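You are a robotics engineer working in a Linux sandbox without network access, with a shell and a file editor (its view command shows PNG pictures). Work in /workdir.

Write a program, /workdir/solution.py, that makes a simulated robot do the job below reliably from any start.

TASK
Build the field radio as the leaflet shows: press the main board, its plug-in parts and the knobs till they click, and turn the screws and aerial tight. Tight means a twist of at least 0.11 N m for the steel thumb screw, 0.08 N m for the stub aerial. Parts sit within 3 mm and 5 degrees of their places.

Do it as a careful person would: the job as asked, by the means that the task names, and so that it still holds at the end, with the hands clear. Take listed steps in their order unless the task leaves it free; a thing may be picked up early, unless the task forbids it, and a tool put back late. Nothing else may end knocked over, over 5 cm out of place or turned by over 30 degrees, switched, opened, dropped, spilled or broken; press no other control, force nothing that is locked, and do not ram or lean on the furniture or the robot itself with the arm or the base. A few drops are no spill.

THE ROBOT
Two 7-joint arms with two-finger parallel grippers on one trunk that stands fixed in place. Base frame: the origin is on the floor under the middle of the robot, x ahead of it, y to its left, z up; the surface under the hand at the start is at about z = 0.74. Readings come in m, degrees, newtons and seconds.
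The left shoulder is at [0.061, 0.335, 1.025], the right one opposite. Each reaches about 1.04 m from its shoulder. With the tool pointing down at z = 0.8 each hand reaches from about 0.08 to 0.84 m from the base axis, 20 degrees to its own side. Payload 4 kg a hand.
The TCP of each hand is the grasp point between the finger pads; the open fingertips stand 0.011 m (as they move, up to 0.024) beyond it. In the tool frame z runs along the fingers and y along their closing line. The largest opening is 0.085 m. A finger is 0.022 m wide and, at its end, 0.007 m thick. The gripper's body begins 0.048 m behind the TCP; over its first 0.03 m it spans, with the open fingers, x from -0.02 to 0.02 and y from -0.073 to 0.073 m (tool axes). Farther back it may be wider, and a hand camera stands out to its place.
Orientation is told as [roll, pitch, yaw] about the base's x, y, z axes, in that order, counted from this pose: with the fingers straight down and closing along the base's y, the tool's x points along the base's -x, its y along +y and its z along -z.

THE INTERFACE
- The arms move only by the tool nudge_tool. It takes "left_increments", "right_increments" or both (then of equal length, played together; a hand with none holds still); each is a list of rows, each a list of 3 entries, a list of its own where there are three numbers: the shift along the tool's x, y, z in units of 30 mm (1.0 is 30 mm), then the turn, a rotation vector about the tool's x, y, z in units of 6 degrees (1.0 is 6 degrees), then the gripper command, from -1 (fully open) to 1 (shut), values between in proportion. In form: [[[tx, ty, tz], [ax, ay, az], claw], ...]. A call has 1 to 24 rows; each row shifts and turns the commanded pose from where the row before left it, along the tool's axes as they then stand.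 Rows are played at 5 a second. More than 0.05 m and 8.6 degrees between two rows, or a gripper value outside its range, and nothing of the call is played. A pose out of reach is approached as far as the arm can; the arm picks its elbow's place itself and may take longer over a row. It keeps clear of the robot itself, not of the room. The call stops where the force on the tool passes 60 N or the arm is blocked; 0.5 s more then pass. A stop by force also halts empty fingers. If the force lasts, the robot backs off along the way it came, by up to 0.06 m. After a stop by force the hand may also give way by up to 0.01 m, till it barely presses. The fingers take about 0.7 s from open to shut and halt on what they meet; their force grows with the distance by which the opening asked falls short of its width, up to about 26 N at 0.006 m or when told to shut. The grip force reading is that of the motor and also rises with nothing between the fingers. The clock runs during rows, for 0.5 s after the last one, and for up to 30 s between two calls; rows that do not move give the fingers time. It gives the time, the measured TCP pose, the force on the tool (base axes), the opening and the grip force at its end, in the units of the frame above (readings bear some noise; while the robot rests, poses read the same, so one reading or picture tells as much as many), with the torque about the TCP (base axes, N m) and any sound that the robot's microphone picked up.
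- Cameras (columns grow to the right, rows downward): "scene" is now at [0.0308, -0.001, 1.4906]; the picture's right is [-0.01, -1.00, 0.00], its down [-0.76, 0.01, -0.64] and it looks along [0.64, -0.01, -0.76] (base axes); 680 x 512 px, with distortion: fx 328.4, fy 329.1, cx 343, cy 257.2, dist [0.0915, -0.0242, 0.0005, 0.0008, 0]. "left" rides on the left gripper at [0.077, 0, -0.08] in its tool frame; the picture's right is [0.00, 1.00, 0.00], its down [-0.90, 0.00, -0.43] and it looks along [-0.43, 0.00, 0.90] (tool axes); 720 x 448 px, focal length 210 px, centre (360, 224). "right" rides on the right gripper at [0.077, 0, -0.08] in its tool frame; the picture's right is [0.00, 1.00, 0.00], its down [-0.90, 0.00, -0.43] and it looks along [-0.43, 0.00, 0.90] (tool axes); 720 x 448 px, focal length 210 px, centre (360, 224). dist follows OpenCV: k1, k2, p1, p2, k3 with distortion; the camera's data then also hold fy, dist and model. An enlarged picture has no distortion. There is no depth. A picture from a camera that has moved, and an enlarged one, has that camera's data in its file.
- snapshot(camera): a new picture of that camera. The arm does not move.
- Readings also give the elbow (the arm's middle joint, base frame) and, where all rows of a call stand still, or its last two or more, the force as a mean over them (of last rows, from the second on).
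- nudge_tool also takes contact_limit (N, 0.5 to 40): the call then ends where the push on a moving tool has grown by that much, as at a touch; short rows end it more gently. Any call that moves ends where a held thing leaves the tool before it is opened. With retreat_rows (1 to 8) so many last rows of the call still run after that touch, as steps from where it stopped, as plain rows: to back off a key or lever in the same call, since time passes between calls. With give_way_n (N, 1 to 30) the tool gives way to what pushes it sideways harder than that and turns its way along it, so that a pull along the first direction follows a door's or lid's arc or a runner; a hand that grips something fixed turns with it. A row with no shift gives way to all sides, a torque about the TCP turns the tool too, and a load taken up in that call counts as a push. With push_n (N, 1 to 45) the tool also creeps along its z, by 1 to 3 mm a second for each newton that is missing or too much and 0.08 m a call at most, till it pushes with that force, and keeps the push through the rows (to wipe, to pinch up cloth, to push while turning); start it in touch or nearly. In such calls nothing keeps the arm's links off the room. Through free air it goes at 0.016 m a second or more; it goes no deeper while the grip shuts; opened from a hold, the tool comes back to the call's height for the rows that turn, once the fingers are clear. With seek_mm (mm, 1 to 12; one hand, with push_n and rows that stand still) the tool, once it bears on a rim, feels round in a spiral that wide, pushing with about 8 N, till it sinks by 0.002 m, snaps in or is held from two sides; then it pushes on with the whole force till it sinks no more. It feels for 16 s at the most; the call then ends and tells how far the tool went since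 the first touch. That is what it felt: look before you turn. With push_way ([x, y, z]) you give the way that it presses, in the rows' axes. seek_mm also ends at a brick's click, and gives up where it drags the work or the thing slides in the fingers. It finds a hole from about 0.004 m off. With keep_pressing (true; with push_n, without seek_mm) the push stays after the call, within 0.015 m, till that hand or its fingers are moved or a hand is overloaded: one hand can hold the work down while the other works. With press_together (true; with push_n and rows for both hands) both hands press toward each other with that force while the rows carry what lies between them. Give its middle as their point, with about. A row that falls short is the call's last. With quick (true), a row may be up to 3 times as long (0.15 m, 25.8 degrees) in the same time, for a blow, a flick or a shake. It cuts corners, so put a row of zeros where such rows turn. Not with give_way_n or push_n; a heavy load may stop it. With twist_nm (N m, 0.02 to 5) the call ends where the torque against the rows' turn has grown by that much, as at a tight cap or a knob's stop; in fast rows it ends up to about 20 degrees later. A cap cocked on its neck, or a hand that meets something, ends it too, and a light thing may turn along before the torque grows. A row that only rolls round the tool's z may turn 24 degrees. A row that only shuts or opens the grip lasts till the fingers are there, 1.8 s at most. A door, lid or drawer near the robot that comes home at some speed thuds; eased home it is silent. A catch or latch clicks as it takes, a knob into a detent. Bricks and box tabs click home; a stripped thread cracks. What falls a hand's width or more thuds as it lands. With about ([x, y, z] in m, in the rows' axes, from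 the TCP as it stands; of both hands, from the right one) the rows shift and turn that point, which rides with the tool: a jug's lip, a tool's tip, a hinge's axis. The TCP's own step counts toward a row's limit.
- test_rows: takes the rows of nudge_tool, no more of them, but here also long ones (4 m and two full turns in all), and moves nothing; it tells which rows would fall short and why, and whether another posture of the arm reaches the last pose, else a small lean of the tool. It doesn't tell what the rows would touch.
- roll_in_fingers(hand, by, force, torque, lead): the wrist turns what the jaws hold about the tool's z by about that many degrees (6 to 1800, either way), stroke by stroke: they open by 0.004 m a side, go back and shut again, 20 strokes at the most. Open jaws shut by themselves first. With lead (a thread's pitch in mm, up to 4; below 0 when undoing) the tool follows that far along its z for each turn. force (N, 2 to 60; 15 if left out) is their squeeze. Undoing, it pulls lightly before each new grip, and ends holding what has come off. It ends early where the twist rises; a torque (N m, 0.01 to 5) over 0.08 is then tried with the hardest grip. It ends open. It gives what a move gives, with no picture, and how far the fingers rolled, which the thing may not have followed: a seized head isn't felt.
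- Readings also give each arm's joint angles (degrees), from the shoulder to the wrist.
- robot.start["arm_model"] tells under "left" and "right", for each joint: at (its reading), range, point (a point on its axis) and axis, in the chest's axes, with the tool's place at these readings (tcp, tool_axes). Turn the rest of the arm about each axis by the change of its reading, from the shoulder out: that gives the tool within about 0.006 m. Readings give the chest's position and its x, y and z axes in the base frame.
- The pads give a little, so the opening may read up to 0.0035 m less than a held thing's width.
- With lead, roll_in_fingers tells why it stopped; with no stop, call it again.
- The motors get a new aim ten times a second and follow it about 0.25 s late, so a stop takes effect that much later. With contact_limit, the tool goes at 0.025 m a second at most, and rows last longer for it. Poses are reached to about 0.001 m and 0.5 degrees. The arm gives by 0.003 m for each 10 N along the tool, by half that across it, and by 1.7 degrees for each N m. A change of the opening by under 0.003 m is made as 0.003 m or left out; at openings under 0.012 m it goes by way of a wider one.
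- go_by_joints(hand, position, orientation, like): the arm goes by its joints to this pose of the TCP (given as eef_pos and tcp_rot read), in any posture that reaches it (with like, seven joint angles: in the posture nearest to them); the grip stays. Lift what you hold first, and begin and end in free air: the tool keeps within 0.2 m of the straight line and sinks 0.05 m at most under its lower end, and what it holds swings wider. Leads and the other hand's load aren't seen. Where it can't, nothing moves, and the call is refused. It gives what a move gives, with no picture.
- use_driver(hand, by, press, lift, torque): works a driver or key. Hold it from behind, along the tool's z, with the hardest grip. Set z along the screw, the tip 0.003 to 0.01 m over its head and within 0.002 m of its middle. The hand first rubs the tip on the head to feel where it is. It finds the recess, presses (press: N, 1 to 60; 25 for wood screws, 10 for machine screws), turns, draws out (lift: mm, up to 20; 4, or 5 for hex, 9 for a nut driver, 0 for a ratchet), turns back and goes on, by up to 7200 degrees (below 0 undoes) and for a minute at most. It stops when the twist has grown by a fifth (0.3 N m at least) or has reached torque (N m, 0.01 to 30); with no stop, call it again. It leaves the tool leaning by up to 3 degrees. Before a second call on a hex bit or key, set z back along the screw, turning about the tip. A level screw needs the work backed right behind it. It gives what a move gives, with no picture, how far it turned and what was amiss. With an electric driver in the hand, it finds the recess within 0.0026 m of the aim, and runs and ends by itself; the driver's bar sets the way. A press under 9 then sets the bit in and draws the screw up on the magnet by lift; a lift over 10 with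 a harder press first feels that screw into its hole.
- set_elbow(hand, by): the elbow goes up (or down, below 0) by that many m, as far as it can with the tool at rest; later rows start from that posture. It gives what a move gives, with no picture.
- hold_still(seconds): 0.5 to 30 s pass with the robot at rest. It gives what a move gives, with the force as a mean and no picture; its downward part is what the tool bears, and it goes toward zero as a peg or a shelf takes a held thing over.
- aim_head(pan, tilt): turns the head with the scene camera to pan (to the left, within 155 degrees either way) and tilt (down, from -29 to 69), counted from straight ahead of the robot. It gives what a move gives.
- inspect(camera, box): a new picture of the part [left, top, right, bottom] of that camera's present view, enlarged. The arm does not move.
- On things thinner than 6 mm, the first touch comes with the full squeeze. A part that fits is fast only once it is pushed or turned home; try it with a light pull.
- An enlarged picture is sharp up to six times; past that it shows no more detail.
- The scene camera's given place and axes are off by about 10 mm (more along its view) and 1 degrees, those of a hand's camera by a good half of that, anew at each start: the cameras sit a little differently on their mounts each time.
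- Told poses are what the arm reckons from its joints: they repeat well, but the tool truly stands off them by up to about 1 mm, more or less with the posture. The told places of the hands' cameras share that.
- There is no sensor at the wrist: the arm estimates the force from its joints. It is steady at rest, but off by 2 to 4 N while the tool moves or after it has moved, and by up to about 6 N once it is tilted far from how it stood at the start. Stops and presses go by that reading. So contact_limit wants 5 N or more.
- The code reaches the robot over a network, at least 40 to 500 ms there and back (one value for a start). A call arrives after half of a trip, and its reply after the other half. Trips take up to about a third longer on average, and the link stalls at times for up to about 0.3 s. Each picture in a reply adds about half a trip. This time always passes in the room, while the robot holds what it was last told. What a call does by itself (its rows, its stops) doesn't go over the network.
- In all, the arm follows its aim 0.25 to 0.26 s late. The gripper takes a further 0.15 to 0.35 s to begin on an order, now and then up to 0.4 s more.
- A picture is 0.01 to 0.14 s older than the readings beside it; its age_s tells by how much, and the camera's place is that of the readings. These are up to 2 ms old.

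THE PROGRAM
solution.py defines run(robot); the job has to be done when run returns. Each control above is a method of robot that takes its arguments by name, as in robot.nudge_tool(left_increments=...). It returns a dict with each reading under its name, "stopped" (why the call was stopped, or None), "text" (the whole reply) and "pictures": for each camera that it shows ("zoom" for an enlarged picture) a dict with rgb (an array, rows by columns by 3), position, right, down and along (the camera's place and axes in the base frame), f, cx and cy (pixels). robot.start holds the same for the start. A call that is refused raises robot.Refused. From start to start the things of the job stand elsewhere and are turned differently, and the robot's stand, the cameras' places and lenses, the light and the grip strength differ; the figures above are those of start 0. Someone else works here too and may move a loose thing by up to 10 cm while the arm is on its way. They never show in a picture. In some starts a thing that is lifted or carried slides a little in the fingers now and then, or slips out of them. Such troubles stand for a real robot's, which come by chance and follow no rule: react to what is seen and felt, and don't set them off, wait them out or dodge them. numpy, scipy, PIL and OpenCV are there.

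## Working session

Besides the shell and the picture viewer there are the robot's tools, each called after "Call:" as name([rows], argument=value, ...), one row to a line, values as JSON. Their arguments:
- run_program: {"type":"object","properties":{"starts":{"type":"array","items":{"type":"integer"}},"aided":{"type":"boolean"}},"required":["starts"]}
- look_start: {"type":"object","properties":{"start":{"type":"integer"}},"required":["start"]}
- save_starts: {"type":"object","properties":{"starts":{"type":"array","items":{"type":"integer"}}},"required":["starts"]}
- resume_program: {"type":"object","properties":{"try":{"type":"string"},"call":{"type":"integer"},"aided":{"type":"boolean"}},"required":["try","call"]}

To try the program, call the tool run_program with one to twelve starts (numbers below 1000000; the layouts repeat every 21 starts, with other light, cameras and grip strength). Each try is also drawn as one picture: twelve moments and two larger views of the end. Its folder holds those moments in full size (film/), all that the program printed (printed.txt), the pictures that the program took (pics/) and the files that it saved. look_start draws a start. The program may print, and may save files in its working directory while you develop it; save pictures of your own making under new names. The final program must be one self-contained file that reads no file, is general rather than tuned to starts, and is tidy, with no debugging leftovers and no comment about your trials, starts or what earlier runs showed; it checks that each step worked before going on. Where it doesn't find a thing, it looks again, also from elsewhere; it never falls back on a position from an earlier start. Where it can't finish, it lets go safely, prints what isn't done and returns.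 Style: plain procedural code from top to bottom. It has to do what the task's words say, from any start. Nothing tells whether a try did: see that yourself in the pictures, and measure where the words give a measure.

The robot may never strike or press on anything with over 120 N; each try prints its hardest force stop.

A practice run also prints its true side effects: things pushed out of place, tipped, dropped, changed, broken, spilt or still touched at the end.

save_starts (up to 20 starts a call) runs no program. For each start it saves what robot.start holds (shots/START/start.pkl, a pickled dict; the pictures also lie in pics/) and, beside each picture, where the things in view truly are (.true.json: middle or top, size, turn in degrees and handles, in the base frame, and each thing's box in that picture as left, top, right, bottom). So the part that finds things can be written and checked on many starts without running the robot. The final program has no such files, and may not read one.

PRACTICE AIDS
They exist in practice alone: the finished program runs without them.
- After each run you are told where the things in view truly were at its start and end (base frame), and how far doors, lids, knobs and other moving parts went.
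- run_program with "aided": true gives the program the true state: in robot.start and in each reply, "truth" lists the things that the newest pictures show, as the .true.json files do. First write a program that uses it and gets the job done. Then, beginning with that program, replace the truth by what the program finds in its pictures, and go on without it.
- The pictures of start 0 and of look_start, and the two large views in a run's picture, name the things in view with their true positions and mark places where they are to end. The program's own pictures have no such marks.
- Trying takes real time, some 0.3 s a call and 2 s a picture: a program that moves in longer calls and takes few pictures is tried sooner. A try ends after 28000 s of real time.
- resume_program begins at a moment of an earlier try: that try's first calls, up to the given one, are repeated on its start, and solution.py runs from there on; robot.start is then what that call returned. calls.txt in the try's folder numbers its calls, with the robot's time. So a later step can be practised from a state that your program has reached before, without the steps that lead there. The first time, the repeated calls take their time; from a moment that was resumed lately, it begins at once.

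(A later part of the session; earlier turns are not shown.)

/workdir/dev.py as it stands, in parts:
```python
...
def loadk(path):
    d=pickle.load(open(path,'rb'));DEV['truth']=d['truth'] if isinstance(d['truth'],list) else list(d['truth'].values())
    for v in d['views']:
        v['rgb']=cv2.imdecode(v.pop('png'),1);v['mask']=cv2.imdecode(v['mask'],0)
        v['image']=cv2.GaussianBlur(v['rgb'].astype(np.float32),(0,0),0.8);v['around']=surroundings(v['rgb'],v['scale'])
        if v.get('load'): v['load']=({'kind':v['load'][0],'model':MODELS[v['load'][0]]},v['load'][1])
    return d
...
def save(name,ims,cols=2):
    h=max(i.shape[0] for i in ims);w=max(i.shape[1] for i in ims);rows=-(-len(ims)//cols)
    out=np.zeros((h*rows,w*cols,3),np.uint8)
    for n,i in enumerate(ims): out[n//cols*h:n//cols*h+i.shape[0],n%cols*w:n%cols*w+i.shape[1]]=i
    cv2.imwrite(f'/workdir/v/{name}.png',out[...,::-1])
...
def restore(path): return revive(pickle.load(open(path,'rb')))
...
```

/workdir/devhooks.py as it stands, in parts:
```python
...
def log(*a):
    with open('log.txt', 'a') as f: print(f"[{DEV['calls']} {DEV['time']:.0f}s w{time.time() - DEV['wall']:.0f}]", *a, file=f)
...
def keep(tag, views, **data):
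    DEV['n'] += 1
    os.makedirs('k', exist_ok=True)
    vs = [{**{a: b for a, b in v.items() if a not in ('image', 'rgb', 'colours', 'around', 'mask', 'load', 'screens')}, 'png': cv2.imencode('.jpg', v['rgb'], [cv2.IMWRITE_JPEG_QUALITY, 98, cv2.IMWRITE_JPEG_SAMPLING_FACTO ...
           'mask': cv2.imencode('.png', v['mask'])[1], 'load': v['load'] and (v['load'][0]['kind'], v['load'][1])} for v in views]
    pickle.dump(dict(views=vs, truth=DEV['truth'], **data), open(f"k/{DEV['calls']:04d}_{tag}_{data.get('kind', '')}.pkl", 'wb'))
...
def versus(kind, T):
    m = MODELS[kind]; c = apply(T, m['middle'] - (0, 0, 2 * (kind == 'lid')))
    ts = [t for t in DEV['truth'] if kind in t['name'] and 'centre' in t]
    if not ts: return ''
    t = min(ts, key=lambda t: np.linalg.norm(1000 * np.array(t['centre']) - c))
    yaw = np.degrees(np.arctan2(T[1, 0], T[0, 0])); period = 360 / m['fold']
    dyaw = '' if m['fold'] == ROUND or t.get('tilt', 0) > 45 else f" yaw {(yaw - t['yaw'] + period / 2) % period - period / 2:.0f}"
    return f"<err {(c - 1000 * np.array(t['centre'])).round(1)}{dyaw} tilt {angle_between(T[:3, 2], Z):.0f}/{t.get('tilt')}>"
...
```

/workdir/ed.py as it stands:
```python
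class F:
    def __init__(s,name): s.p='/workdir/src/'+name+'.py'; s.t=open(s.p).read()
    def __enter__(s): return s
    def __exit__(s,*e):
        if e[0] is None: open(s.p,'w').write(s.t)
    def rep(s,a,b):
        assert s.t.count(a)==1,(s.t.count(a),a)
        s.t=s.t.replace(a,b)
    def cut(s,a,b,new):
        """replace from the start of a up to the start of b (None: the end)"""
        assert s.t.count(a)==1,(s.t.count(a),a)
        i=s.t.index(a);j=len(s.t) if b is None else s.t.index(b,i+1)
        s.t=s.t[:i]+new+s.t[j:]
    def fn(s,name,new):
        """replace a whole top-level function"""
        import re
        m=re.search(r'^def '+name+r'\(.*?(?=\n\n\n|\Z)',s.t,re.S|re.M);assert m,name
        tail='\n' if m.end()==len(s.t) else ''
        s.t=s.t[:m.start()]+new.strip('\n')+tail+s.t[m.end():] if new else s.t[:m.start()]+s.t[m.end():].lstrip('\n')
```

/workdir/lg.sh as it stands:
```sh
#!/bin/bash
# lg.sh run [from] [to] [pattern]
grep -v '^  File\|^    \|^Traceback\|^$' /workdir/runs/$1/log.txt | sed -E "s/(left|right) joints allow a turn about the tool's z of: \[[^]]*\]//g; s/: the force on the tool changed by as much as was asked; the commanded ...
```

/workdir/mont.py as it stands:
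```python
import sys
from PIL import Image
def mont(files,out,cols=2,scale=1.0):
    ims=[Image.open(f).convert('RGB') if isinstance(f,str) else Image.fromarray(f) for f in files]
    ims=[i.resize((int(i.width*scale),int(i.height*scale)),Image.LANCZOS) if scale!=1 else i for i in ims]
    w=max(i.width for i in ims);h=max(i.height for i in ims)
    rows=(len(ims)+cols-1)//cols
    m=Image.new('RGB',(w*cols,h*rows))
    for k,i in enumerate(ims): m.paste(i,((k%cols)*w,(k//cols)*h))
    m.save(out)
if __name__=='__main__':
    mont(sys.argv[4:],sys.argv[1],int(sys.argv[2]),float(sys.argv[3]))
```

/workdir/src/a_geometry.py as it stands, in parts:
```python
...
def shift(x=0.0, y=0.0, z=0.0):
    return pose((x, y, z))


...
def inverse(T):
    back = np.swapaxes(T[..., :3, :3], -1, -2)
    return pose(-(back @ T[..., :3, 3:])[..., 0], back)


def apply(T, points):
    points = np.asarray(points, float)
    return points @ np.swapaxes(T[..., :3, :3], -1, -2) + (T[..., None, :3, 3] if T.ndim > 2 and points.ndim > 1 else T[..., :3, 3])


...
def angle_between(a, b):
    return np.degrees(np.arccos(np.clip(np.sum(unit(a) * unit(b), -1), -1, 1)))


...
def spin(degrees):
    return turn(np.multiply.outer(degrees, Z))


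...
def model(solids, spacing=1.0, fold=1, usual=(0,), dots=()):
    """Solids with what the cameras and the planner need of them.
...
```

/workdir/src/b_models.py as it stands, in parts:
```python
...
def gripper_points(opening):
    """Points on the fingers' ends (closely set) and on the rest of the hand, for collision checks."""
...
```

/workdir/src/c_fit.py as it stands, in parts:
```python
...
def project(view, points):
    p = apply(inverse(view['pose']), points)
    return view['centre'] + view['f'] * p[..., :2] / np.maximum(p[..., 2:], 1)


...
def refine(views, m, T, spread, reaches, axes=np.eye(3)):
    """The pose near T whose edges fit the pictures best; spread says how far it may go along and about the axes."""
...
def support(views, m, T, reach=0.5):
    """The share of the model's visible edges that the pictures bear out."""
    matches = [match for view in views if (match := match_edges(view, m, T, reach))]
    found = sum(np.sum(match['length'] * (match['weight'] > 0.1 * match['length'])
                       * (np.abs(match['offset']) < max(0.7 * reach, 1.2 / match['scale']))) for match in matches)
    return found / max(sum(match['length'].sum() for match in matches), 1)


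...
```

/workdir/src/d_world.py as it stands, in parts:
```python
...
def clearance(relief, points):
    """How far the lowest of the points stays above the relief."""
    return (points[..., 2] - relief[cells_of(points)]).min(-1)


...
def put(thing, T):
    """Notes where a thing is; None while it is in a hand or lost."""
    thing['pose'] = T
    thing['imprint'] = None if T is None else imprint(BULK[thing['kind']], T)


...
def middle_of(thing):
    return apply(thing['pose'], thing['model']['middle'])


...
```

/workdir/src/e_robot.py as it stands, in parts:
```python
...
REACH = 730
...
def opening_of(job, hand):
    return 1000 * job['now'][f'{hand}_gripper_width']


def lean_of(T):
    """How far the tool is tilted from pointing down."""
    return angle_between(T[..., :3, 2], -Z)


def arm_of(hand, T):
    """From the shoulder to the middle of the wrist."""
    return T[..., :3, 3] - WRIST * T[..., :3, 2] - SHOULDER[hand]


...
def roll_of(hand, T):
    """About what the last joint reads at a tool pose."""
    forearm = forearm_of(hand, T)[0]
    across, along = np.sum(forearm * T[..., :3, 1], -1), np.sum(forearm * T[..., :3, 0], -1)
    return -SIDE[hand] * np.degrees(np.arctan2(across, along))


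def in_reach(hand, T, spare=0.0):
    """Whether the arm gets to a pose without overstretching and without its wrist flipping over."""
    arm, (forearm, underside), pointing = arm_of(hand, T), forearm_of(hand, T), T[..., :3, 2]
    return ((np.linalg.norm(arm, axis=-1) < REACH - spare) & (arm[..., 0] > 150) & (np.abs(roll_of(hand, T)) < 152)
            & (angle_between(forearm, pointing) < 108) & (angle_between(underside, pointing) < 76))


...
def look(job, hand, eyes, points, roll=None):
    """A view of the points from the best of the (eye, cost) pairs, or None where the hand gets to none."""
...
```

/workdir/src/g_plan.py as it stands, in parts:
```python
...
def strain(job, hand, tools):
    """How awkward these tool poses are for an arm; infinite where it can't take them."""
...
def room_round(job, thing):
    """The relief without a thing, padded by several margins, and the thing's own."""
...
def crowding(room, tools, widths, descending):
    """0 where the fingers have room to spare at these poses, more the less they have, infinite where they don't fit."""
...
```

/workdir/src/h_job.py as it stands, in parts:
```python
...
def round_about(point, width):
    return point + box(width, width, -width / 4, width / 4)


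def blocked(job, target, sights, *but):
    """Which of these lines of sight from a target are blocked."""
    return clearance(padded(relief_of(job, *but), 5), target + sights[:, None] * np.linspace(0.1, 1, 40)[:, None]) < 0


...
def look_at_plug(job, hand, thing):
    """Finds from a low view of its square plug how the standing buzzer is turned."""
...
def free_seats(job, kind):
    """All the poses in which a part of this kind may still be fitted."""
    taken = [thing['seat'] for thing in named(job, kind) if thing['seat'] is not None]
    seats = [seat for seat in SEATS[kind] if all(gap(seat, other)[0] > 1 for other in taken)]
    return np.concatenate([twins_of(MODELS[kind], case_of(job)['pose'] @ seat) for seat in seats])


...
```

```bash
cd /workdir && W=230 ./lg.sh 023_start26 192 290; echo; W=230 ./lg.sh 023_start30 95 175
```

```text
[192 322s w834] radio 0.64 [-0.4 -0.6 -0.4 0. 0.4 -0.1] at [705.3 119.5 752.6]
[195 330s w846] {push_n: 34} left [716.7 75.5 806.5] F [-8.3 3.4 36.2] w 0.0 | 
[195 330s w846] FELT display True -0.9 <err [0.5 0.4 0.3] yaw -0 tilt 0/2>
[196 331s w849] == crystal cpu 106
[196 331s w854] route crystal ROUGH [(inf, None), (np.float64(inf), np.int64(23)), (np.float64(inf), np.int64(23))] [(left, [632, -198, 758], 57), (right, [598, 324, 758], 41)]
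[196 331s w854] route crystal SHOVE [(left, np.float64(inf), array([ 874.8, -127.9, 1064. ]), None)]
[202 345s w868] close crystal 0.92 moved [ 2.6 -1.7 -2.3] <err [388.1 68.7 8.3] tilt 52/56>
[202 345s w873] route crystal ROUGH [(inf, None), (np.float64(inf), np.int64(14)), (np.float64(inf), np.int64(14))] [(left, [634, -210, 758], 48), (right, [595, 331, 758], 28)]
[202 345s w873] route crystal SHOVE [(left, np.float64(inf), array([ 877.3, -128. , 1066.1]), None)]
[202 345s w873] TROUBLE there is no way to take hold of the crystal
[202 345s w873] == crystal cpu 117
[202 345s w882] route crystal ROUGH [(inf, None), (np.float64(inf), np.int64(14)), (np.float64(inf), np.int64(14))] [(left, [634, -210, 758], 48), (right, [595, 331, 758], 28)]
[202 345s w882] route crystal SHOVE [(left, np.float64(inf), array([ 877.3, -128. , 1066.1]), None)]
[206 359s w895] close crystal 0.96 moved [ 0.3 -1.6 -0.4] <err [388.4 67.1 8. ] tilt 57/56>
[206 359s w899] route crystal ROUGH [(inf, None), (np.float64(inf), np.int64(14)), (np.float64(inf), np.int64(14))] [(left, [634, -197, 758], 46), (right, [634, -197, 758], 26)]
[206 359s w899] route crystal SHOVE [(left, np.float64(inf), array([ 877.6, -129.1, 1066.1]), None)]
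[206 359s w899] TROUBLE there is no way to take hold of the crystal
[206 359s w899] == crystal cpu 127
[206 359s w907] route crystal ROUGH [(inf, None), (np.float64(inf), np.int64(14)), (np.float64(inf), np.int64(14))] [(left, [634, -197, 758], 46), (right, [634, -197, 758], 26)]
[206 359s w907] route crystal SHOVE [(left, np.float64(inf), array([ 877.6, -129.1, 1066.1]), None)]
[210 373s w918] close crystal 0.94 moved [-0.2 0.2 0.4] <err [388.1 67.3 8.4] tilt 58/56>
[210 373s w923] route crystal ROUGH [(inf, None), (np.float64(inf), np.int64(13)), (np.float64(inf), np.int64(13))] [(left, [634, -197, 758], 48), (right, [596, 331, 758], 28)]
[210 373s w923] route crystal SHOVE [(left, np.float64(inf), array([ 877.4, -129. , 1066.1]), None)]
[210 373s w923] TROUBLE there is no way to take hold of the crystal
[210 373s w923] == crystal cpu 137
[210 373s w931] route crystal ROUGH [(inf, None), (np.float64(inf), np.int64(13)), (np.float64(inf), np.int64(13))] [(left, [634, -197, 758], 48), (right, [596, 331, 758], 28)]
[210 373s w932] route crystal SHOVE [(left, np.float64(inf), array([ 877.4, -129. , 1066.1]), None)]
[214 385s w945] close crystal 0.99 moved [ 0.4 -0.4 -0.7] <err [388.6 66.9 7.6] tilt 53/56>
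[214 385s w955] route crystal ROUGH [(inf, None), (np.float64(inf), np.int64(13)), (np.float64(inf), np.int64(13))] [(left, [634, -210, 758], 48), (right, [595, 330, 758], 33)]
[214 385s w955] route crystal SHOVE [(left, np.float64(inf), array([ 877.7, -129.5, 1066.1]), None)]
[214 385s w955] TROUBLE there is no way to take hold of the crystal
[214 385s w955] == crystal cpu 148
[232 408s w984] located crystal 41 [ 501. -186. 751.] 61 False
[232 408s w984] == crystal cpu 150
[232 408s w994] route crystal 20.7 [(left, [505, -180, 747], 41), (left, [573, 172, 753], 20), (left, [573, 172, 753], 0), (left, [715, 126, 765], 0)]
[239 429s w1011] set_elbow {hand: left, by: 0.02} left [ 392.2 -196.9 810.6] F [-0.3 1.1 0.6] w 85.3 | 
[240 429s w1014] close crystal 1.2 moved [-0.1 -0. -1.5] <err [ 0.2 -0.2 0.6] tilt 56/56>
[240 429s w1020] route crystal 23.5 [(left, [505, -181, 745], 51), (left, [573, 172, 753], 5), (left, [573, 172, 753], 0), (left, [715, 126, 765], 0)]
[244 442s w1030] pick crystal left short -0.0 width 13 13.5 lean 46.0 spare 7 off [-0.2 -0. -0.9 -0.2 -0. 0.3]
[246 444s w1033] held crystal [0. 0.] 0.53 0.53 [ 0.1 0. 0.1 0. -0. -0. ] <err [ 0.9 -0.7 0.8] tilt 56/56>
[246 444s w1033] == crystal cpu 163
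[246 444s w1036] route crystal 6.1 [(left, [0, 0, 0], 10), (left, [573, 172, 753], 10), (left, [573, 172, 753], 0), (left, [715, 126, 765], 0)]
[249 451s w1047] held crystal [0. 0.] 0.58 0.58 [ 0.1 0. 0. 0. -0. -0. ] <err [ 0.8 -1.4 0.3] yaw 1 tilt 0/9>
[251 454s w1053] set down, short -0.3
[253 457s w1058] == crystal cpu 167
[253 457s w1058] route crystal 0.3 [(left, [573, 172, 753], 0), (left, [715, 126, 765], 0)]
[258 462s w1070] close crystal 1.26 moved [-0.7 1.8 -0.1] <err [ 0.7 -0.4 0.6] yaw -0 tilt 0/0>
[258 462s w1070] route crystal 0.3 [(left, [573, 174, 753], 0), (left, [715, 126, 765], 0)]
[262 470s w1078] pick crystal left short 0.2 width 21 21.3 lean 0.0 spare 14 off [-0.4 -0.4 -0.2 -0.5 0.1 0.2]
[264 472s w1082] held crystal [ 0. -1.2] 0.37 0.97 [-0.7 0. -0.5 -0.2 -0. 0.2] <err [ 0. 0.6 -0.3] yaw -0 tilt 1/3>
[264 472s w1082] == crystal cpu 170
[264 472s w1082] route crystal 0.0 [(left, [0, 0, 0], 0), (left, [715, 126, 765], 0)]
[267 476s w1089] held crystal [0. 0.] 0.96 0.96 [-0. 0.1 -0. -0.1 0. 0.1] <err [-0.2 0.2 -0. ] yaw -1 tilt 0/2>
[268 476s w1092] radio 0.76 [ 0.6 0.2 0.1 0.2 0.2 -0.1] at [706. 119.6 753.1]
[270 479s w1097] held crystal [0. 0.] 0.89 0.89 [-0. -0. -0. 0. -0. -0.] <err [0. 0.1 0.3] yaw -0 tilt 0/2>
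[271 479s w1101] radio 0.73 [-0.1 -0. -0.2 0.1 0.3 0.1] at [705.8 119.6 752.8]
[271 479s w1101] == lined up crystal cpu 174
[272 483s w1106] FEED crystal short 1.1 rim 7 lean 0.0 off [ 0.2 -0. ]
[273 485s w1113] {push_n: 20} left [715.8 123.9 792.5] F [-5.9 3.4 21.7] w 20.8 | heard: snap
[273 485s w1113] PRESSED crystal True short -0.4
[276 489s w1122] radio 0.7 [-0.2 -0. -0. 0.3 0.2 -0. ] at [705.7 119.6 753. ]
[276 489s w1122] sits crystal [0.67 0.5 0.25 0.11] [ 0. 0.1 0.1 -0.1 -0.1 0.3] <err [-0.2 0.5 0.8] yaw -0 tilt 0/0>
[276 489s w1122] == buzzer cpu 175
[276 489s w1123] route buzzer 8.7 [(left, [696, -225, 753], 20), (left, [716, 107, 766], 20)]
[281 495s w1134] close buzzer 1.44 moved [ 0.6 0.2 -0.4] <err [0.2 0.4 1.1] yaw -44 tilt 0/0>
[284 502s w1142] plug [0. 0. 0. 0. 0. 0. 0. 0. 0. 0. 0. 0. 0. 0. 0. 0. 0. 0. 0. 0. 0. 0. 0. 0. 0. 0. 0. 0. 0. 0.] <err [ 15.2 -89.6 2.1] tilt 0/90>
[284 502s w1143] route buzzer 7.0 [(left, [696, -225, 753], 20), (left, [716, 107, 766], 20)]
[289 508s w1155] close buzzer -0.41 moved [-1.2 10.2 -1.6] <err [ 14. -79.4 0.5] tilt 90/90>
[289 508s w1156] TROUBLE the buzzer is not where it was
[289 508s w1156] == buzzer cpu 181

[97 195s w458] radio 0.78 [ 0.1 0.4 -0.1 0. 0. -0.1] at [705. 21. 752.7]
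[97 195s w458] sits board [0.78 0.5 0.43 0.43] [ 0. -0. -0.5 0.4 0.8 0.1] <err [0.1 0.9 0.8] yaw -0 tilt 0/0>
[97 195s w459] == processor cpu 73
[97 195s w459] route processor 7.8 [(right, [848, -334, 754], 10), (right, [715, 51, 766], 10)]
[104 209s w479] close processor 1.4 moved [ 0.2 0.4 -1.1] <err [0.4 0.7 0.9] yaw -0 tilt 0/0>
[104 209s w479] route processor 7.9 [(right, [848, -333, 753], 10), (right, [715, 51, 766], 10)]
[108 220s w490] pick processor right short -0.7 width 18 18.0 lean 10.0 spare 14 off [ 0.3 -0.4 0.4 0.2 -0.2 0.1]
[110 222s w494] held processor [0. 0.] 0.81 0.81 [-0. -0.3 -0. 0.3 0. -0.5] <err [0.3 0.6 0.4] yaw 0 tilt 0/3>
[110 222s w494] == processor cpu 77
[110 222s w494] route processor 0.1 [(right, [0, 0, 0], 10), (right, [715, 51, 766], 10)]
[113 226s w501] held processor [0. 0.] 0.81 0.81 [0. 0. 0. 0.1 0. 0.1] <err [-0.7 0.8 0.4] yaw -0 tilt 0/2>
[114 226s w504] radio 0.7 [-0.1 -0.1 -0.1 0.1 0.4 0. ] at [704.9 20.9 752.7]
[116 229s w510] held processor [0. 0.] 0.8 0.8 [-0. 0.1 -0. 0.1 0. 0. ] <err [-0.4 0.9 0.2] yaw -0 tilt 0/2>
[117 229s w515] radio 0.71 [-0. -0. 0. 0. 0.4 -0. ] at [704.9 20.9 752.8]
[117 229s w515] == lined up processor cpu 80
[118 235s w524] FEED processor short 5.6 rim 7 lean 9.0 off [-0.1 0.5]
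[119 250s w578] {push_n: 10, seek_mm: 3} right [696.4 52.6 799.2] F [ 0. -1.9 0.6] w 18.0 | the right tool went since the first touch: [-0.00, 0.00, -0.00] stopped in row 8 (right hand): it sank and bears again, or is held from tw
[119 250s w578] SOUGHT short -1.2 off [-3.5 1.7]
[120 253s w588] {push_n: 20} right [696. 52.7 798.6] F [-7.2 -6.2 21.7] w 18.0 | 
[120 253s w588] PRESSED processor False short -1.8
[122 258s w600] == processor cpu 81
[127 268s w616] radio 0.6 [ 0.1 0.8 -0.2 0.1 0. 0. ] at [705. 21.6 752.6]
[129 274s w623] FELT processor False -4.8 <err [24.1 1.5 1.8] tilt 0/49>
[131 276s w629] radio 0.62 [ 0. -0. -0.5 0.2 -0.1 -0.1] at [705. 21.6 752.3]
[131 276s w629] sits processor [0.15 0.15 0.11 0.11] [ 0.3 -0.2 2.1 -0.5 0.3 -0.1] <err [24.2 1.5 1.6] tilt 0/49>
[131 276s w629] TROUBLE the processor is not in its place
[131 276s w629] == processor cpu 83
[131 276s w629] route processor 1.5 [(left, [715, 52, 765], 5), (left, [715, 52, 765], 5)]
[135 283s w643] close processor 0.47 moved [-10.6 4.1 -12.7] <err [ 13.5 5.6 -11.1] tilt 0/49>
[135 283s w643] TROUBLE the processor is not where it was
[135 283s w643] == processor cpu 87
[154 315s w690] located processor 128 [691. 50. 772.] 46 True
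[154 315s w690] == processor cpu 89
[154 315s w693] route processor 12.7 [(left, [697, 50, 766], 6), (left, [561, 49, 753], 40), (left, [561, 49, 753], 5), (left, [715, 52, 765], 5)]
[161 332s w718] close processor 1.13 moved [-0.2 -0.1 -0.1] <err [ 0.1 0.2 -0.3] tilt 49/49>
[161 332s w721] route processor 14.0 [(left, [697, 50, 766], 1), (left, [561, 49, 753], 50), (left, [561, 49, 753], 5), (left, [715, 52, 765], 5)]
[165 345s w736] pick processor left short 0.2 width 24 23.9 lean 1.0 spare 7 off [ 0. -0.5 -0.4 0. 0.2 -0.1]
[167 347s w745] held processor [ 0. -1.2] 0.83 0.89 [-0.5 0. -0.4 0. 0.1 0. ] <err [-0.7 0.6 -0.3] tilt 49/49>
[167 347s w745] == processor cpu 98
[167 347s w747] route processor 9.6 [(left, [0, 0, 0], 50), (left, [561, 49, 753], 50), (left, [561, 49, 753], 5), (left, [715, 52, 765], 5)]
[170 356s w772] held processor [0. 0.] 0.92 0.92 [ 0. 0. -0. 0. 0. 0.2] <err [0.4 1.4 0.7] yaw -0 tilt 0/0>
[172 361s w780] set down, short 0.3
[174 365s w788] == processor cpu 101
[174 365s w788] route processor 1.7 [(left, [561, 49, 753], 5), (left, [715, 52, 765], 5)]
```

```bash
cd /workdir && W=200 ./lg.sh 023_start30 176 480 "route|close|pick|TROUBLE|FEED|SOUGHT|PRESSED|FELT|plug|located|set down|sits"
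```

```text
[179 372s w804] close processor 1.34 moved [-0.6 -0.5 -0.4] <err [0.1 0. 1.1] yaw -0 tilt 0/0>
[179 372s w804] route processor 1.7 [(left, [560, 48, 753], 5), (left, [715, 52, 765], 5)]
[183 382s w815] pick processor left short 0.0 width 40 40.0 lean 5.0 spare 14 off [ 0. 0. -0. 0.1 0.1 0.1]
[185 384s w819] route processor 0.2 [(left, [0, 0, 0], 5), (left, [715, 52, 765], 5)]
[193 399s w851] FEED processor short 6.3 rim 7 lean 5.0 off [0.1 0. ]
[194 406s w867] SOUGHT short 0.4 off [-0.6 0.2]
[195 409s w873] PRESSED processor True short -0.3
[203 428s w897] FELT processor True -1.6 <err [ 0.2 0.8 -0. ] yaw 1 tilt 0/0>
[204 430s w902] route tuner 9.4 [(right, [609, -315, 753], 20), (right, [714, 86, 766], 20)]
[204 430s w908] route tuner 9.4 [(right, [609, -315, 753], 20), (right, [714, 86, 766], 20)]
[212 449s w930] close tuner 1.35 moved [-0.1 -0.6 0.4] <err [0.6 0. 0.8] yaw 0 tilt 0/0>
[212 449s w930] route tuner 8.0 [(right, [609, -316, 753], 20), (right, [714, 86, 766], 20)]
[218 463s w952] close tuner 1.33 moved [ 0.3 0.1 -0.3] <err [0.9 0.1 0.5] yaw -0 tilt 0/0>
[218 463s w953] route tuner 10.4 [(right, [609, -316, 753], 20), (right, [714, 86, 766], 20)]
[218 463s w958] route tuner 10.4 [(right, [609, -316, 753], 20), (right, [714, 86, 766], 20)]
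[224 481s w983] close tuner 1.34 moved [-0.3 -0.2 -0.1] <err [ 0.6 -0.1 0.4] yaw 0 tilt 0/0>
[224 481s w984] route tuner 9.4 [(right, [609, -316, 753], 20), (right, [714, 86, 766], 20)]
[224 481s w991] route tuner 9.4 [(right, [609, -316, 753], 20), (right, [714, 86, 766], 20)]
[228 497s w1004] pick tuner right short 0.6 width 30.0 30.1 lean 20.0 spare 7 off [ 0.1 -0.4 -0.5 0.2 -0.4 0. ]
[230 499s w1008] route tuner 0.5 [(right, [0, 0, 0], 19), (right, [714, 86, 766], 20)]
[238 514s w1041] FEED tuner short 5.9 rim 7 lean 19.0 off [0.3 0.6]
[239 520s w1065] SOUGHT short 0.4 off [ 0.2 -0.7]
[240 523s w1076] PRESSED tuner True short -0.6
[250 546s w1119] FELT tuner True -0.6 <err [-0. 0.3 0.3] yaw 1 tilt 0/2>
[251 548s w1124] route display 7.1 [(right, [748, -209, 753], 10), (right, [714, -23, 766], 10)]
[258 561s w1143] close display 1.37 moved [-0.3 0.3 0. ] <err [0.7 0.5 1.1] yaw -0 tilt 0/0>
[258 561s w1143] route display 6.8 [(right, [748, -209, 753], 10), (right, [714, -23, 766], 10)]
[262 573s w1155] pick display right short -1.6 width 34 34.1 lean 5.0 spare 14 off [-0.3 0.3 1.3 0.1 -0.2 0.3]
[264 574s w1162] route display 6.9 [(right, [0, 0, 0], 5), (right, [587, -105, 753], 5), (right, [587, -105, 753], 0), (right, [714, -23, 766], 0)]
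[269 587s w1179] set down, short 0.4
[271 590s w1184] route display 1.2 [(right, [587, -105, 753], 0), (right, [714, -23, 766], 0)]
[277 601s w1198] close display 1.39 moved [ 0.3 -0. -0.3] <err [0.9 0.4 0.8] yaw -1 tilt 0/0>
[277 601s w1198] route display 1.2 [(right, [587, -105, 753], 0), (right, [714, -23, 766], 0)]
[281 612s w1207] pick display right short -0.6 width 34 34.1 lean 0.0 spare 14 off [-0.6 -0.2 -0.3 0.1 -0.1 0.1]
[283 613s w1218] route display 6.4 [(right, [0, 0, 0], 0), (right, [587, -105, 753], 0), (right, [587, -105, 753], 0), (right, [714, -23, 766], 0)]
[288 626s w1235] set down, short -0.1
[290 630s w1242] route display 1.1 [(right, [587, -105, 753], 0), (right, [714, -23, 766], 0)]
[294 634s w1259] close display 1.31 moved [0.5 0.5 0.3] <err [0.7 0.6 0.9] yaw -0 tilt 0/0>
[294 634s w1259] route display 1.1 [(right, [588, -104, 753], 0), (right, [714, -23, 766], 0)]
[298 646s w1270] pick display right short -0.5 width 34 34.4 lean 0.0 spare 14 off [ 0.7 -0.4 0. -0.2 -0. -0.5]
[300 648s w1276] route display 6.4 [(right, [0, 0, 0], 0), (right, [587, -105, 753], 0), (right, [587, -105, 753], 0), (right, [714, -23, 766], 0)]
[304 657s w1290] set down, short -0.2
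[306 661s w1297] route display 1.1 [(right, [587, -105, 753], 0), (right, [714, -23, 766], 0)]
[310 665s w1310] close display 1.28 moved [-0.4 -0.2 0.1] <err [-0.2 0.6 0.6] yaw -0 tilt 0/0>
[310 665s w1310] route display 1.1 [(right, [587, -105, 753], 0), (right, [714, -23, 766], 0)]
[314 677s w1321] pick display right short 0.1 width 34 34.1 lean 0.0 spare 14 off [-0.1 -0.2 0.3 0.1 0.3 0. ]
[316 679s w1326] route display 0.2 [(right, [0, 0, 0], 0), (right, [714, -23, 766], 0)]
[324 693s w1362] FEED display short 5.4 rim 7 lean 1.0 off [-0. 0.4]
[325 696s w1371] PRESSED display True short -1.1
[333 713s w1406] FELT display True -1.0 <err [0.4 0.6 0.3] yaw 0 tilt 0/0>
[334 714s w1420] route crystal 19.0 [(right, [882, -408, 756], 23), (right, [583, -98, 759], 50), (right, [583, -98, 759], 60), (right, [714, 29, 765], 30)]
[339 727s w1437] close crystal 1.31 moved [ 2.6 0.8 -5.2] <err [0.7 0.8 1.3] tilt 90/90>
[339 727s w1444] route crystal 16.2 [(right, [885, -409, 747], 30), (right, [575, 30, 759], 30), (right, [575, 30, 759], 60), (right, [714, 29, 765], 30)]
[343 744s w1461] pick crystal right short -0.4 width 21 20.8 lean 30.0 spare 14 off [ 0.9 -0.2 -0.2 0.1 -0. 0. ]
[345 746s w1474] route crystal 14.4 [(right, [0, 0, 0], 120), (right, [575, 30, 759], 30), (right, [575, 30, 759], 60), (right, [714, 29, 765], 30)]
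[350 761s w1496] set down, short -0.4
[352 764s w1501] route crystal 7.3 [(right, [576, 30, 759], 60), (right, [714, 29, 765], 30)]
[359 778s w1516] close crystal 1.41 moved [-0.8 1. -0.7] <err [-0.2 1.1 0.3] tilt 90/90>
[359 778s w1516] route crystal 8.8 [(right, [575, 31, 758], 60), (right, [714, 29, 765], 30)]
[363 788s w1525] pick crystal right short 0.0 width 21 20.8 lean 60.0 spare 14 off [-0.2 -0.1 -0.1 0. -0.2 0.3]
[365 789s w1529] route crystal 1.0 [(right, [0, 0, 0], 30), (right, [714, 29, 765], 30)]
[373 805s w1558] FEED crystal short 5.0 rim 7 lean 30.0 off [ 0.4 -0.5]
[374 808s w1567] PRESSED crystal True short -0.7
[377 811s w1578] sits crystal [0.92 0.2 0.19 0.25] [ 0.1 -0. 0. -0.1 0.1 -0. ] <err [0.7 0.5 0.9] yaw 1 tilt 0/0>
[377 811s w1579] route buzzer 1.1 [(right, [679, -298, 753], 11), (right, [715, 8, 766], 10)]
[382 821s w1591] close buzzer 1.34 moved [-0. 0.3 -0.2] <err [0.8 0.7 0.9] yaw 43 tilt 0/0>
[385 828s w1598] plug [0.49 0.56 0.59 0.67 0.77 0.7 0.55 0.45 0.38 0.35 0.39 0.4 0.35 0.26 0.21 0.17 0.1 0.05 0.06 0.2 0.39 0.43 0.34 0.34 0.39 0.36 0.31 0.28 0.31 0.4 ] <err [0.8 0.7 0.9] yaw -35 til
[385 828s w1598] route buzzer 1.0 [(right, [679, -297, 753], 10), (right, [715, 8, 766], 10)]
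[390 837s w1615] close buzzer 1.4 moved [-0. 0.1 0.2] <err [0.8 0.8 1.1] yaw 25 tilt 0/0>
[390 837s w1615] route buzzer 1.0 [(right, [679, -297, 753], 10), (right, [715, 8, 766], 10)]
[394 848s w1626] pick buzzer right short 0.2 width 15 14.9 lean 10.0 spare 14 off [ 0.3 -0.6 -0. 0. 0.1 -0.4]
[396 850s w1630] route buzzer 1.3 [(right, [0, 0, 0], 10), (right, [715, 8, 766], 10)]
[404 867s w1660] FEED buzzer short 5.9 rim 7 lean 10.0 off [0.5 0. ]
[405 875s w1682] SOUGHT short 5.5 off [-1.4 -2.2]
[407 880s w1695] PRESSED buzzer False short -4.1
[418 908s w1750] FELT buzzer False -1.6 <err [ 1.1 4.6 -3.6] yaw -14 tilt 0/43>
[420 909s w1756] sits buzzer [0.1 0.08 0.11 0.1 ] [-0. 0. 5. 0. -0. 0.] <err [-0.2 4. -2.5] yaw -6 tilt 0/41>
[420 909s w1757] TROUBLE the buzzer is not in its place
[420 909s w1758] route buzzer 1.1 [(left, [714, 7, 766], 10), (left, [714, 7, 766], 10)]
[425 919s w1770] close buzzer 1.25 moved [ 0.4 -3.3 2.6] <err [0.2 0.8 0.1] yaw -16 tilt 38/41>
[425 919s w1783] route buzzer 10.6 [(right, [714, 9, 770], 8), (right, [574, 69, 753], 30), (left, [574, 69, 753], 10), (left, [714, 7, 766], 10)]
[432 941s w1803] close buzzer 1.33 moved [ 0.6 -0.4 0.6] <err [0.8 0.4 0.7] yaw -5 tilt 37/41>
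[432 941s w1808] route buzzer 8.6 [(right, [715, 9, 770], 7), (right, [574, 69, 753], 30), (left, [574, 69, 753], 10), (left, [714, 7, 766], 10)]
[436 958s w1822] pick buzzer right short 0.4 width 15 14.9 lean 7.0 spare 14 off [ 1. 0.3 -0.1 0.4 0.2 0. ]
[438 960s w1832] route buzzer 7.4 [(right, [0, 0, 0], 30), (right, [574, 69, 753], 30), (left, [574, 69, 753], 10), (left, [714, 7, 766], 10)]
[443 973s w1849] set down, short -0.5
[445 976s w1857] route buzzer 1.1 [(right, [575, 69, 752], 10), (right, [714, 7, 766], 10)]
[450 983s w1867] close buzzer 1.45 moved [-0.3 0.4 0.5] <err [0.3 0.8 0.8] yaw -8 tilt 0/0>
[453 990s w1874] plug [1.1 1.33 1.66 1.75 1.48 1.09 0.84 0.68 0.55 0.47 0.41 0.34 0.27 0.26 0.3 0.31 0.29 0.29 0.34 0.43 0.48 0.48 0.44 0.42 0.49 0.59 0.71 0.84 0.9 0.97] <err [0.3 0.8 0.8] yaw 1 tilt
[453 990s w1875] route buzzer 1.1 [(left, [574, 70, 753], 10), (left, [714, 7, 766], 10)]
[460 1003s w1891] close buzzer 1.47 moved [-0.4 0.1 -0. ] <err [-0.1 0.9 0.8] yaw 1 tilt 0/0>
[460 1003s w1892] route buzzer 1.1 [(left, [574, 70, 753], 10), (left, [714, 7, 766], 10)]
[464 1014s w1903] pick buzzer left short -0.2 width 15 14.9 lean 10.0 spare 14 off [ 0.3 0. 0.2 0.1 -0.1 0.1]
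[466 1015s w1907] route buzzer 0.1 [(left, [0, 0, 0], 10), (left, [714, 7, 766], 10)]
[474 1029s w1933] FEED buzzer short 1.0 rim 7 lean 9.0 off [-0.2 0.1]
[475 1032s w1941] PRESSED buzzer True short -0.6
[478 1036s w1953] sits buzzer [0.76 0.33 0.26 0.15] [-0.1 0.1 -0.1 -0.3 0.2 0. ] <err [0.5 0.9 1.3] yaw 1 tilt 1/0>
[478 1036s w1954] route battery 3.7 [(left, [568, 339, 752], 18), (left, [704, -67, 757], 19)]
```

```bash
cd /workdir && python - <<'E'
import glob,re,numpy as np
for f in sorted(glob.glob('runs/0[12]*/log.txt')):
    s=open(f).read()
    for m in re.finditer(r'\[(\d+) \S+ \S+\] plug \[([^\]]*)\] (<[^>]*>)',s):
        v=np.array(m.group(2).split(),float)
        if len(v)!=30: continue
        i=v.argmax(); d=np.abs((np.arange(30)-i+15)%30-15)
        print(f[5:16],m.group(1),'max %.2f second %.2f'%(v.max(),v[d>4].max()),m.group(3)[-22:])
E
```

```text
015_start21 361 max 0.95 second 0.89   0.6] yaw 0 tilt 0/0>
015_start25 458 max 1.06 second 0.43  -0.2] yaw 1 tilt 0/0>
015_start39 307 max 0.89 second 0.72  -0.4] yaw 1 tilt 0/0>
019_start23 318 max 1.04 second 0.88  0.2] yaw -2 tilt 0/0>
019_start28 290 max 1.02 second 0.66   1. ] yaw 3 tilt 0/0>
019_start29 445 max 1.10 second 0.28  -1. ] yaw 0 tilt 0/0>
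019_start31 545 max 1.08 second 0.96  -1. ] yaw 2 tilt 0/0>
019_start33 430 max 1.04 second 1.02   0.1] yaw 7 tilt 0/0>
020_start24 326 max 1.70 second 1.06   0.1] yaw 1 tilt 0/0>
020_start28 288 max 1.84 second 0.65   1.2] yaw 0 tilt 0/0>
020_start35 349 max 1.31 second 0.64  0.6] yaw -1 tilt 0/0>
020_start36 264 max 1.54 second 1.07   0.6] yaw 0 tilt 0/0>
020_start38 418 max 1.48 second 1.05  0.7] yaw -1 tilt 0/0>
020_start40 300 max 1.73 second 0.85  0.3] yaw -1 tilt 0/0>
023_start22 246 max 1.80 second 0.97   0.2] yaw 0 tilt 0/0>
023_start26 284 max 0.00 second 0.00 89.6   2.1] tilt 0/90>
023_start26 340 max 1.43 second 1.01 3 1. ] yaw 1 tilt 0/0>
023_start27 301 max 1.36 second 0.94   0.3] yaw 2 tilt 0/0>
023_start28 368 max 1.23 second 0.51   0.8] yaw 1 tilt 0/0>
023_start30 385 max 0.77 second 0.43 0.9] yaw -35 tilt 0/0>
023_start30 453 max 1.75 second 0.90 8 0.8] yaw 1 tilt 0/0>
023_start34 312 max 1.09 second 0.44  -0.3] yaw 1 tilt 0/0>
023_start37 322 max 0.92 second 0.66  0.3] yaw -0 tilt 0/0>
023_start60 279 max 1.36 second 0.50   0.6] yaw 1 tilt 0/0>
```

```bash
cd /workdir && export OMP_NUM_THREADS=1 OPENBLAS_NUM_THREADS=1 && cat t72.py; ls runs/023_start30/k | grep plug; ls runs/023_start37/k | grep plug; python - <<'E'
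from dev import *
ims=[]
for f in glob.glob('runs/023_start30/k/*plug*')+glob.glob('runs/023_start37/k/*plug*')+glob.glob('runs/023_start34/k/*plug*'):
    d=loadk(f); v=d['views'][0]; c=project(v,apply(d['T'],np.array([[0,0,6.]])))[0].astype(int)
    r=int(18*v['scale']) if v['scale']>1 else int(18/v['scale'])
    im=v['rgb'][max(0,c[1]-r):c[1]+r,max(0,c[0]-r):c[0]+r]
    print(f,v['scale'],im.shape,(v['pose'][:3,3]-d['T'][:3,3]).round())
    ims.append(cv2.resize(im,(380,380),interpolation=cv2.INTER_CUBIC))
from PIL import Image
Image.fromarray((255*(np.hstack(ims)/255.)**0.6).astype(np.uint8)).save('v/a.png')
E
```

```text
import sys
from dev import *
ims=[]
for p in sys.argv[2:]:
    d=loadk(glob.glob(f'runs/{sys.argv[1]}/k/{p}_*')[0])
    for v in d['views'][-1:]: ims.append(label(v['rgb'].copy(),p))
    print(p,[(t['name'],(np.array(t['centre'])*1000).round(1),t['tilt']) for t in DEV['truth'] if any(k in t['name'] for k in('board','tuner','processor'))])
save('a',ims,2)
0385_plug_buzzer.pkl
0453_plug_buzzer.pkl
0322_plug_buzzer.pkl
runs/023_start30/k/0385_plug_buzzer.pkl 6.134504693353918 (220, 220, 3) [-167.  -94.   95.]
runs/023_start30/k/0453_plug_buzzer.pkl 7.5884427679335476 (272, 272, 3) [-73. 132.  77.]
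runs/023_start37/k/0322_plug_buzzer.pkl 8.967750521405522 (322, 322, 3) [-121.  -64.   76.]
runs/023_start34/k/0312_plug_buzzer.pkl 7.55745393408695 (272, 272, 3) [ -75. -130.   82.]
```

View /workdir/v/a.png

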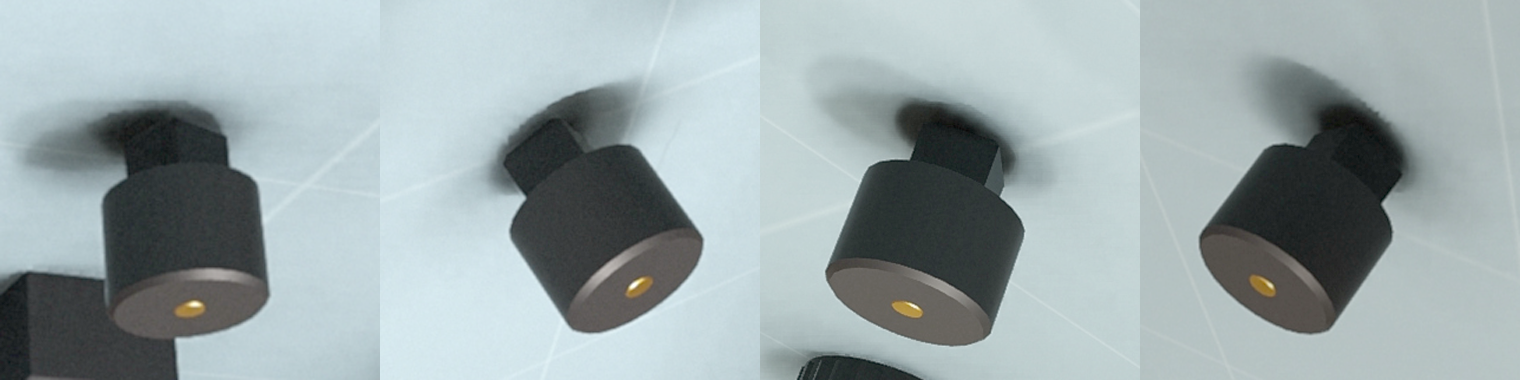

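```bash
cd /workdir && export OMP_NUM_THREADS=1 OPENBLAS_NUM_THREADS=1 && python - <<'E'
from ed import F
with F('h_job') as f:
    f.fn('look_at_plug','''def look_at_plug(job, hand, thing):
    """Finds from low views of its square plug how the standing buzzer is turned."""
    m, foot, turns = thing['model'], thing['pose'][:3, 3], spin(np.arange(0, 90, 3))
    plug, merit = model(m['solids'][:1], 0.4), np.zeros(len(turns))
    sights = np.vstack([apply(spin(np.arange(0, 360, 30)), (distance, 0, distance / 2)) for distance in (150, 190, 240)])
    cost = np.linalg.norm(sights, axis=1) / 60 + 9 * blocked(job, foot, sights, thing)
    for _ in range(3):
        if merit.max() > 1.1 or not (view := look(job, hand, zip(foot + sights, cost), round_about(middle_of(thing), 30))):
            break
        T = refine([view], m, thing['pose'], (1, 1, 0.5, 1, 1, 1), (1.2, 0.8, 0.5))
        view['screens'] = [(model(m['solids'][1:]), T)]
        shares = np.array([support([view], plug, twin, 0.35) for twin in T @ turns])
        merit += shares + 0.5 * (np.roll(shares, 1) + np.roll(shares, -1))
        cost += 3 * (angle_between(sights, view['pose'][:3, 3] - foot) < 35)
        keep('plug', [view], kind='buzzer', T=T) #dev
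        log('plug', merit.round(2), versus('buzzer', thing['pose'] @ turns[merit.argmax()])) #dev
    thing['plug seen'] = True
    put(thing, thing['pose'] @ turns[merit.argmax()])
''')
with F('g_plan') as f:
    f.rep('''    lean = lean_of(tools)
    cost = (lean / 32) ** 2 + (roll_of(hand, tools) / 150) ** 4 + 0.3 * ~in_reach(hand, tools, 15)
    cost[(lean > 61) | ~in_reach(hand, tools) | ~in_reach(hand, shift(z=25) @ tools)] = np.inf
''','''    lean, lifted = lean_of(tools), shift(z=25) @ tools
    spare = REACH - np.linalg.norm(arm_of(hand, lifted), axis=1)
    cost = (lean / 32) ** 2 + (roll_of(hand, tools) / 150) ** 4 + 0.3 * (spare < 12) + 2.5 * (spare < 1.5)
    cost[(lean > 61) | ~in_reach(hand, tools) | ~in_reach(hand, lifted)] = np.inf
''')
E
grep -n "in_reach(" src/*.py | cut -c1-170; cat t66.py; ls runs/023_start30/ck | tr '\n' ' '
```

```text
src/e_robot.py:78:def in_reach(hand, T, spare=0.0):
src/e_robot.py:312:    for i in sorted(np.flatnonzero(shown & in_reach(hand, T, 3)), key=cost.__getitem__):
src/g_plan.py:124:    cost[(lean > 61) | ~in_reach(hand, tools) | ~in_reach(hand, lifted)] = np.inf
src/h_job.py:28:    usable = np.flatnonzero(in_reach(hand, tools, 2) & (headroom(job, hand, tools) > 15))
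import resource,sys,time
def rss(): return resource.getrusage(resource.RUSAGE_SELF).ru_maxrss//1024
from dev import *
print('import',rss())
job=restore(sys.argv[1]);print('restore',rss())
kind=sys.argv[2]
for thing in named(job,kind):
    if thing['seat'] is not None or thing['pose'] is None: continue
    t=time.time()
    print(len(grips_of(kind)[0]),len(resting_places(job,thing)),rss(),time.time()-t)
    try: plan=plan_for(job,thing,free_seats(job,kind))
    except Trouble as e: print(e)
    print(rss(),time.time()-t)
0071.pkl 0085.pkl 0092.pkl 0097.pkl 0110.pkl 0117.pkl 0122.pkl 0131.pkl 0135.pkl 0154.pkl 0167.pkl 0174.pkl 0185.pkl 0192.pkl 0197.pkl 0204.pkl 0230.pkl 0237.pkl 0242.pkl 0251.pkl 0264.pkl 0271.pkl 0283.pkl 0290.pkl 0300.pkl 0306.pkl 0316.pkl 0323.pkl 0327.pkl 0334.pkl 0345.pkl 0352.pkl 0365.pkl 0372.pkl 0377.pkl 0396.pkl 0403.pkl 0409.pkl 0420.pkl 0438.pkl 0445.pkl 0466.pkl 0473.pkl 0478.pkl 0491.pkl 0498.pkl 0503.pkl 0517.pkl 0524.pkl 0528.pkl 0543.pkl 0554.pkl 0559.pkl 0565.pkl 0579.pkl 0586.pkl 0599.pkl 0611.pkl 0622.pkl 0629.pkl 0635.pkl 0650.pkl 0662.pkl 0673.pkl 0679.pkl 0685.pkl 0698.pkl 0716.pkl 0728.pkl 0735.pkl 0749.pkl 0760.pkl 0771.pkl 0778.pkl 0784.pkl 0801.pkl 0809.pkl 0822.pkl 0833.pkl 0844.pkl 0851.pkl 0857.pkl 0870.pkl 0876.pkl 0881.pkl 0894.pkl 0901.pkl 0907.pkl 0918.pkl 0925.pkl 0930.pkl 0941.pkl 0948.pkl 
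```

```bash
cd /workdir && export OMP_NUM_THREADS=1 OPENBLAS_NUM_THREADS=1 && python t66.py runs/023_start30/ck/0251.pkl display;python t66.py runs/023_start30/ck/0271.pkl display; for r in 27 28 37 22 26 34 60; do echo == $r; W=150 ./lg.sh 023_start$r 0 9999 "set down|SOUGHT|PRESSED [a-z]* False|FELT [a-z]* False" | grep -v "screw False\|aerial False\|battery False\|lid False" | awk '{printf "%s %s %s %s %s | ", $1,$4,$5,$6,$7}'; echo; done
```

```text
import 103
restore 134
3136 672 172 0.12452316284179688
route display 7.1 [('right', [748.0, -209.0, 753.0], 10), ('right', [714.0, -23.0, 766.0], 10)]
172 0.3640422821044922
import 103
restore 134
3136 672 172 0.10756897926330566
route display 1.5 [('right', [587.0, -105.0, 753.0], 0), ('right', [714.0, -23.0, 766.0], 0)]
172 0.23982810974121094
== 27
[117 SOUGHT short 0.4 off | [142 set down, short 0.5 | [191 set down, short -0.2 | [215 SOUGHT short 0.0 off | [243 set down, short -0.4 | [265 set down, short -0.1 | [372 PRESSED shield False short | [499 SOUGHT short 6.7 off | [582 SOUGHT short -0.3 off | [697 set down, short -0.4 | 
== 28
[116 set down, short -0.5 | [137 SOUGHT short 0.9 off | [192 set down, short 0.2 | [216 SOUGHT short 0.2 off | [248 SOUGHT short 4.2 off | [311 set down, short -1.7 | [329 set down, short -1.2 | [547 SOUGHT short -0.6 off | [588 set down, short -0.5 | [613 SOUGHT short -0.4 off | [696 set down, short 3.6 | [791 SOUGHT short 2.0 off | [819 set down, short -0.8 | 
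== 37
[115 set down, short -1.7 | [139 SOUGHT short 0.0 off | [168 SOUGHT short 0.0 off | [198 set down, short -0.0 | [285 set down, short 0.4 | [388 set down, short -0.3 | [447 SOUGHT short 2.6 off | [738 set down, short 0.2 | [764 SOUGHT short 4.7 off | [766 PRESSED knob False short | 
== 22
[119 SOUGHT short -0.5 off | [151 SOUGHT short -0.7 off | [183 SOUGHT short 0.2 off | [209 set down, short 0.1 | [373 set down, short -0.8 | [396 SOUGHT short -0.1 off | [438 set down, short 0.4 | 
== 26
[116 SOUGHT short 0.6 off | [147 SOUGHT short 0.9 off | [186 SOUGHT short 1.0 off | [251 set down, short -0.3 | [328 set down, short 0.5 | [408 PRESSED shield False short | [676 SOUGHT short -0.7 off | 
== 34
[118 SOUGHT short 0.3 off | [146 set down, short 0.2 | [168 SOUGHT short -0.1 off | [200 SOUGHT short -0.1 off | [302 set down, short -0.4 | [385 PRESSED shield False short | [452 set down, short 0.4 | [477 SOUGHT short 0.2 off | [520 set down, short -0.1 | [545 SOUGHT short 0.7 off | [589 set down, short -0.1 | [733 SOUGHT short 1.5 off | 
== 60
[142 set down, short -1.0 | [166 SOUGHT short 0.3 off | [193 set down, short -1.3 | [217 SOUGHT short 1.0 off | [243 set down, short -0.6 | [507 set down, short -0.8 | [527 set down, short -0.0 | [544 set down, short 0.1 | [620 set down, short 0.6 | [646 SOUGHT short 5.0 off | [691 set down, short -0.5 | [718 SOUGHT short -0.1 off | [862 set down, short 0.3 | [886 SOUGHT short 1.3 off | 
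```

```bash
cd /workdir && export OMP_NUM_THREADS=1 OPENBLAS_NUM_THREADS=1 && python - <<'E'
from dev import *
for n in ('0264','0283','0300','0316'):
    job=restore(f'runs/023_start30/ck/{n}.pkl'); thing,held=job['held']['right']
    seats=free_seats(job,'display'); tools=seats@inverse(held); room=room_round(job,thing)
    w=round(opening_of(job,'right'))
    print(n,strain(job,'right',tools),REACH-np.linalg.norm(arm_of('right',shift(z=25)@tools),axis=1),roll_of('right',tools),lean_of(tools),crowding(room,tools,np.array([w]),False),
      [(r,p,s,clearance(room[r],apply(tools,gripper_points(w+s)[p])).round(1)) for r,p,s in ((0,0,0),(0,0,7),(1,1,7),(1,0,0),(1,0,7),(3,1,7))])
E
```

```text
0264 [inf] [21.43] [153.2] [4.71] [0.] [(0, 0, 0, array([7.9])), (0, 0, 7, array([4.])), (1, 1, 7, array([37.9])), (1, 0, 0, array([7.9])), (1, 0, 7, array([3.8])), (3, 1, 7, array([37.9]))]
0283 [inf] [-0.54] [-25.43] [0.48] [0.] [(0, 0, 0, array([7.6])), (0, 0, 7, array([3.5])), (1, 1, 7, array([37.5])), (1, 0, 0, array([7.])), (1, 0, 7, array([3.5])), (3, 1, 7, array([37.4]))]
0300 [inf] [-0.74] [-26.3] [0.51] [0.] [(0, 0, 0, array([7.2])), (0, 0, 7, array([3.1])), (1, 1, 7, array([37.])), (1, 0, 0, array([7.2])), (1, 0, 7, array([3.1])), (3, 1, 7, array([37.]))]
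0316 [2.8] [1.36] [-25.52] [0.14] [0.] [(0, 0, 0, array([7.2])), (0, 0, 7, array([3.])), (1, 1, 7, array([37.])), (1, 0, 0, array([2.2])), (1, 0, 7, array([3.])), (3, 1, 7, array([37.]))]
```

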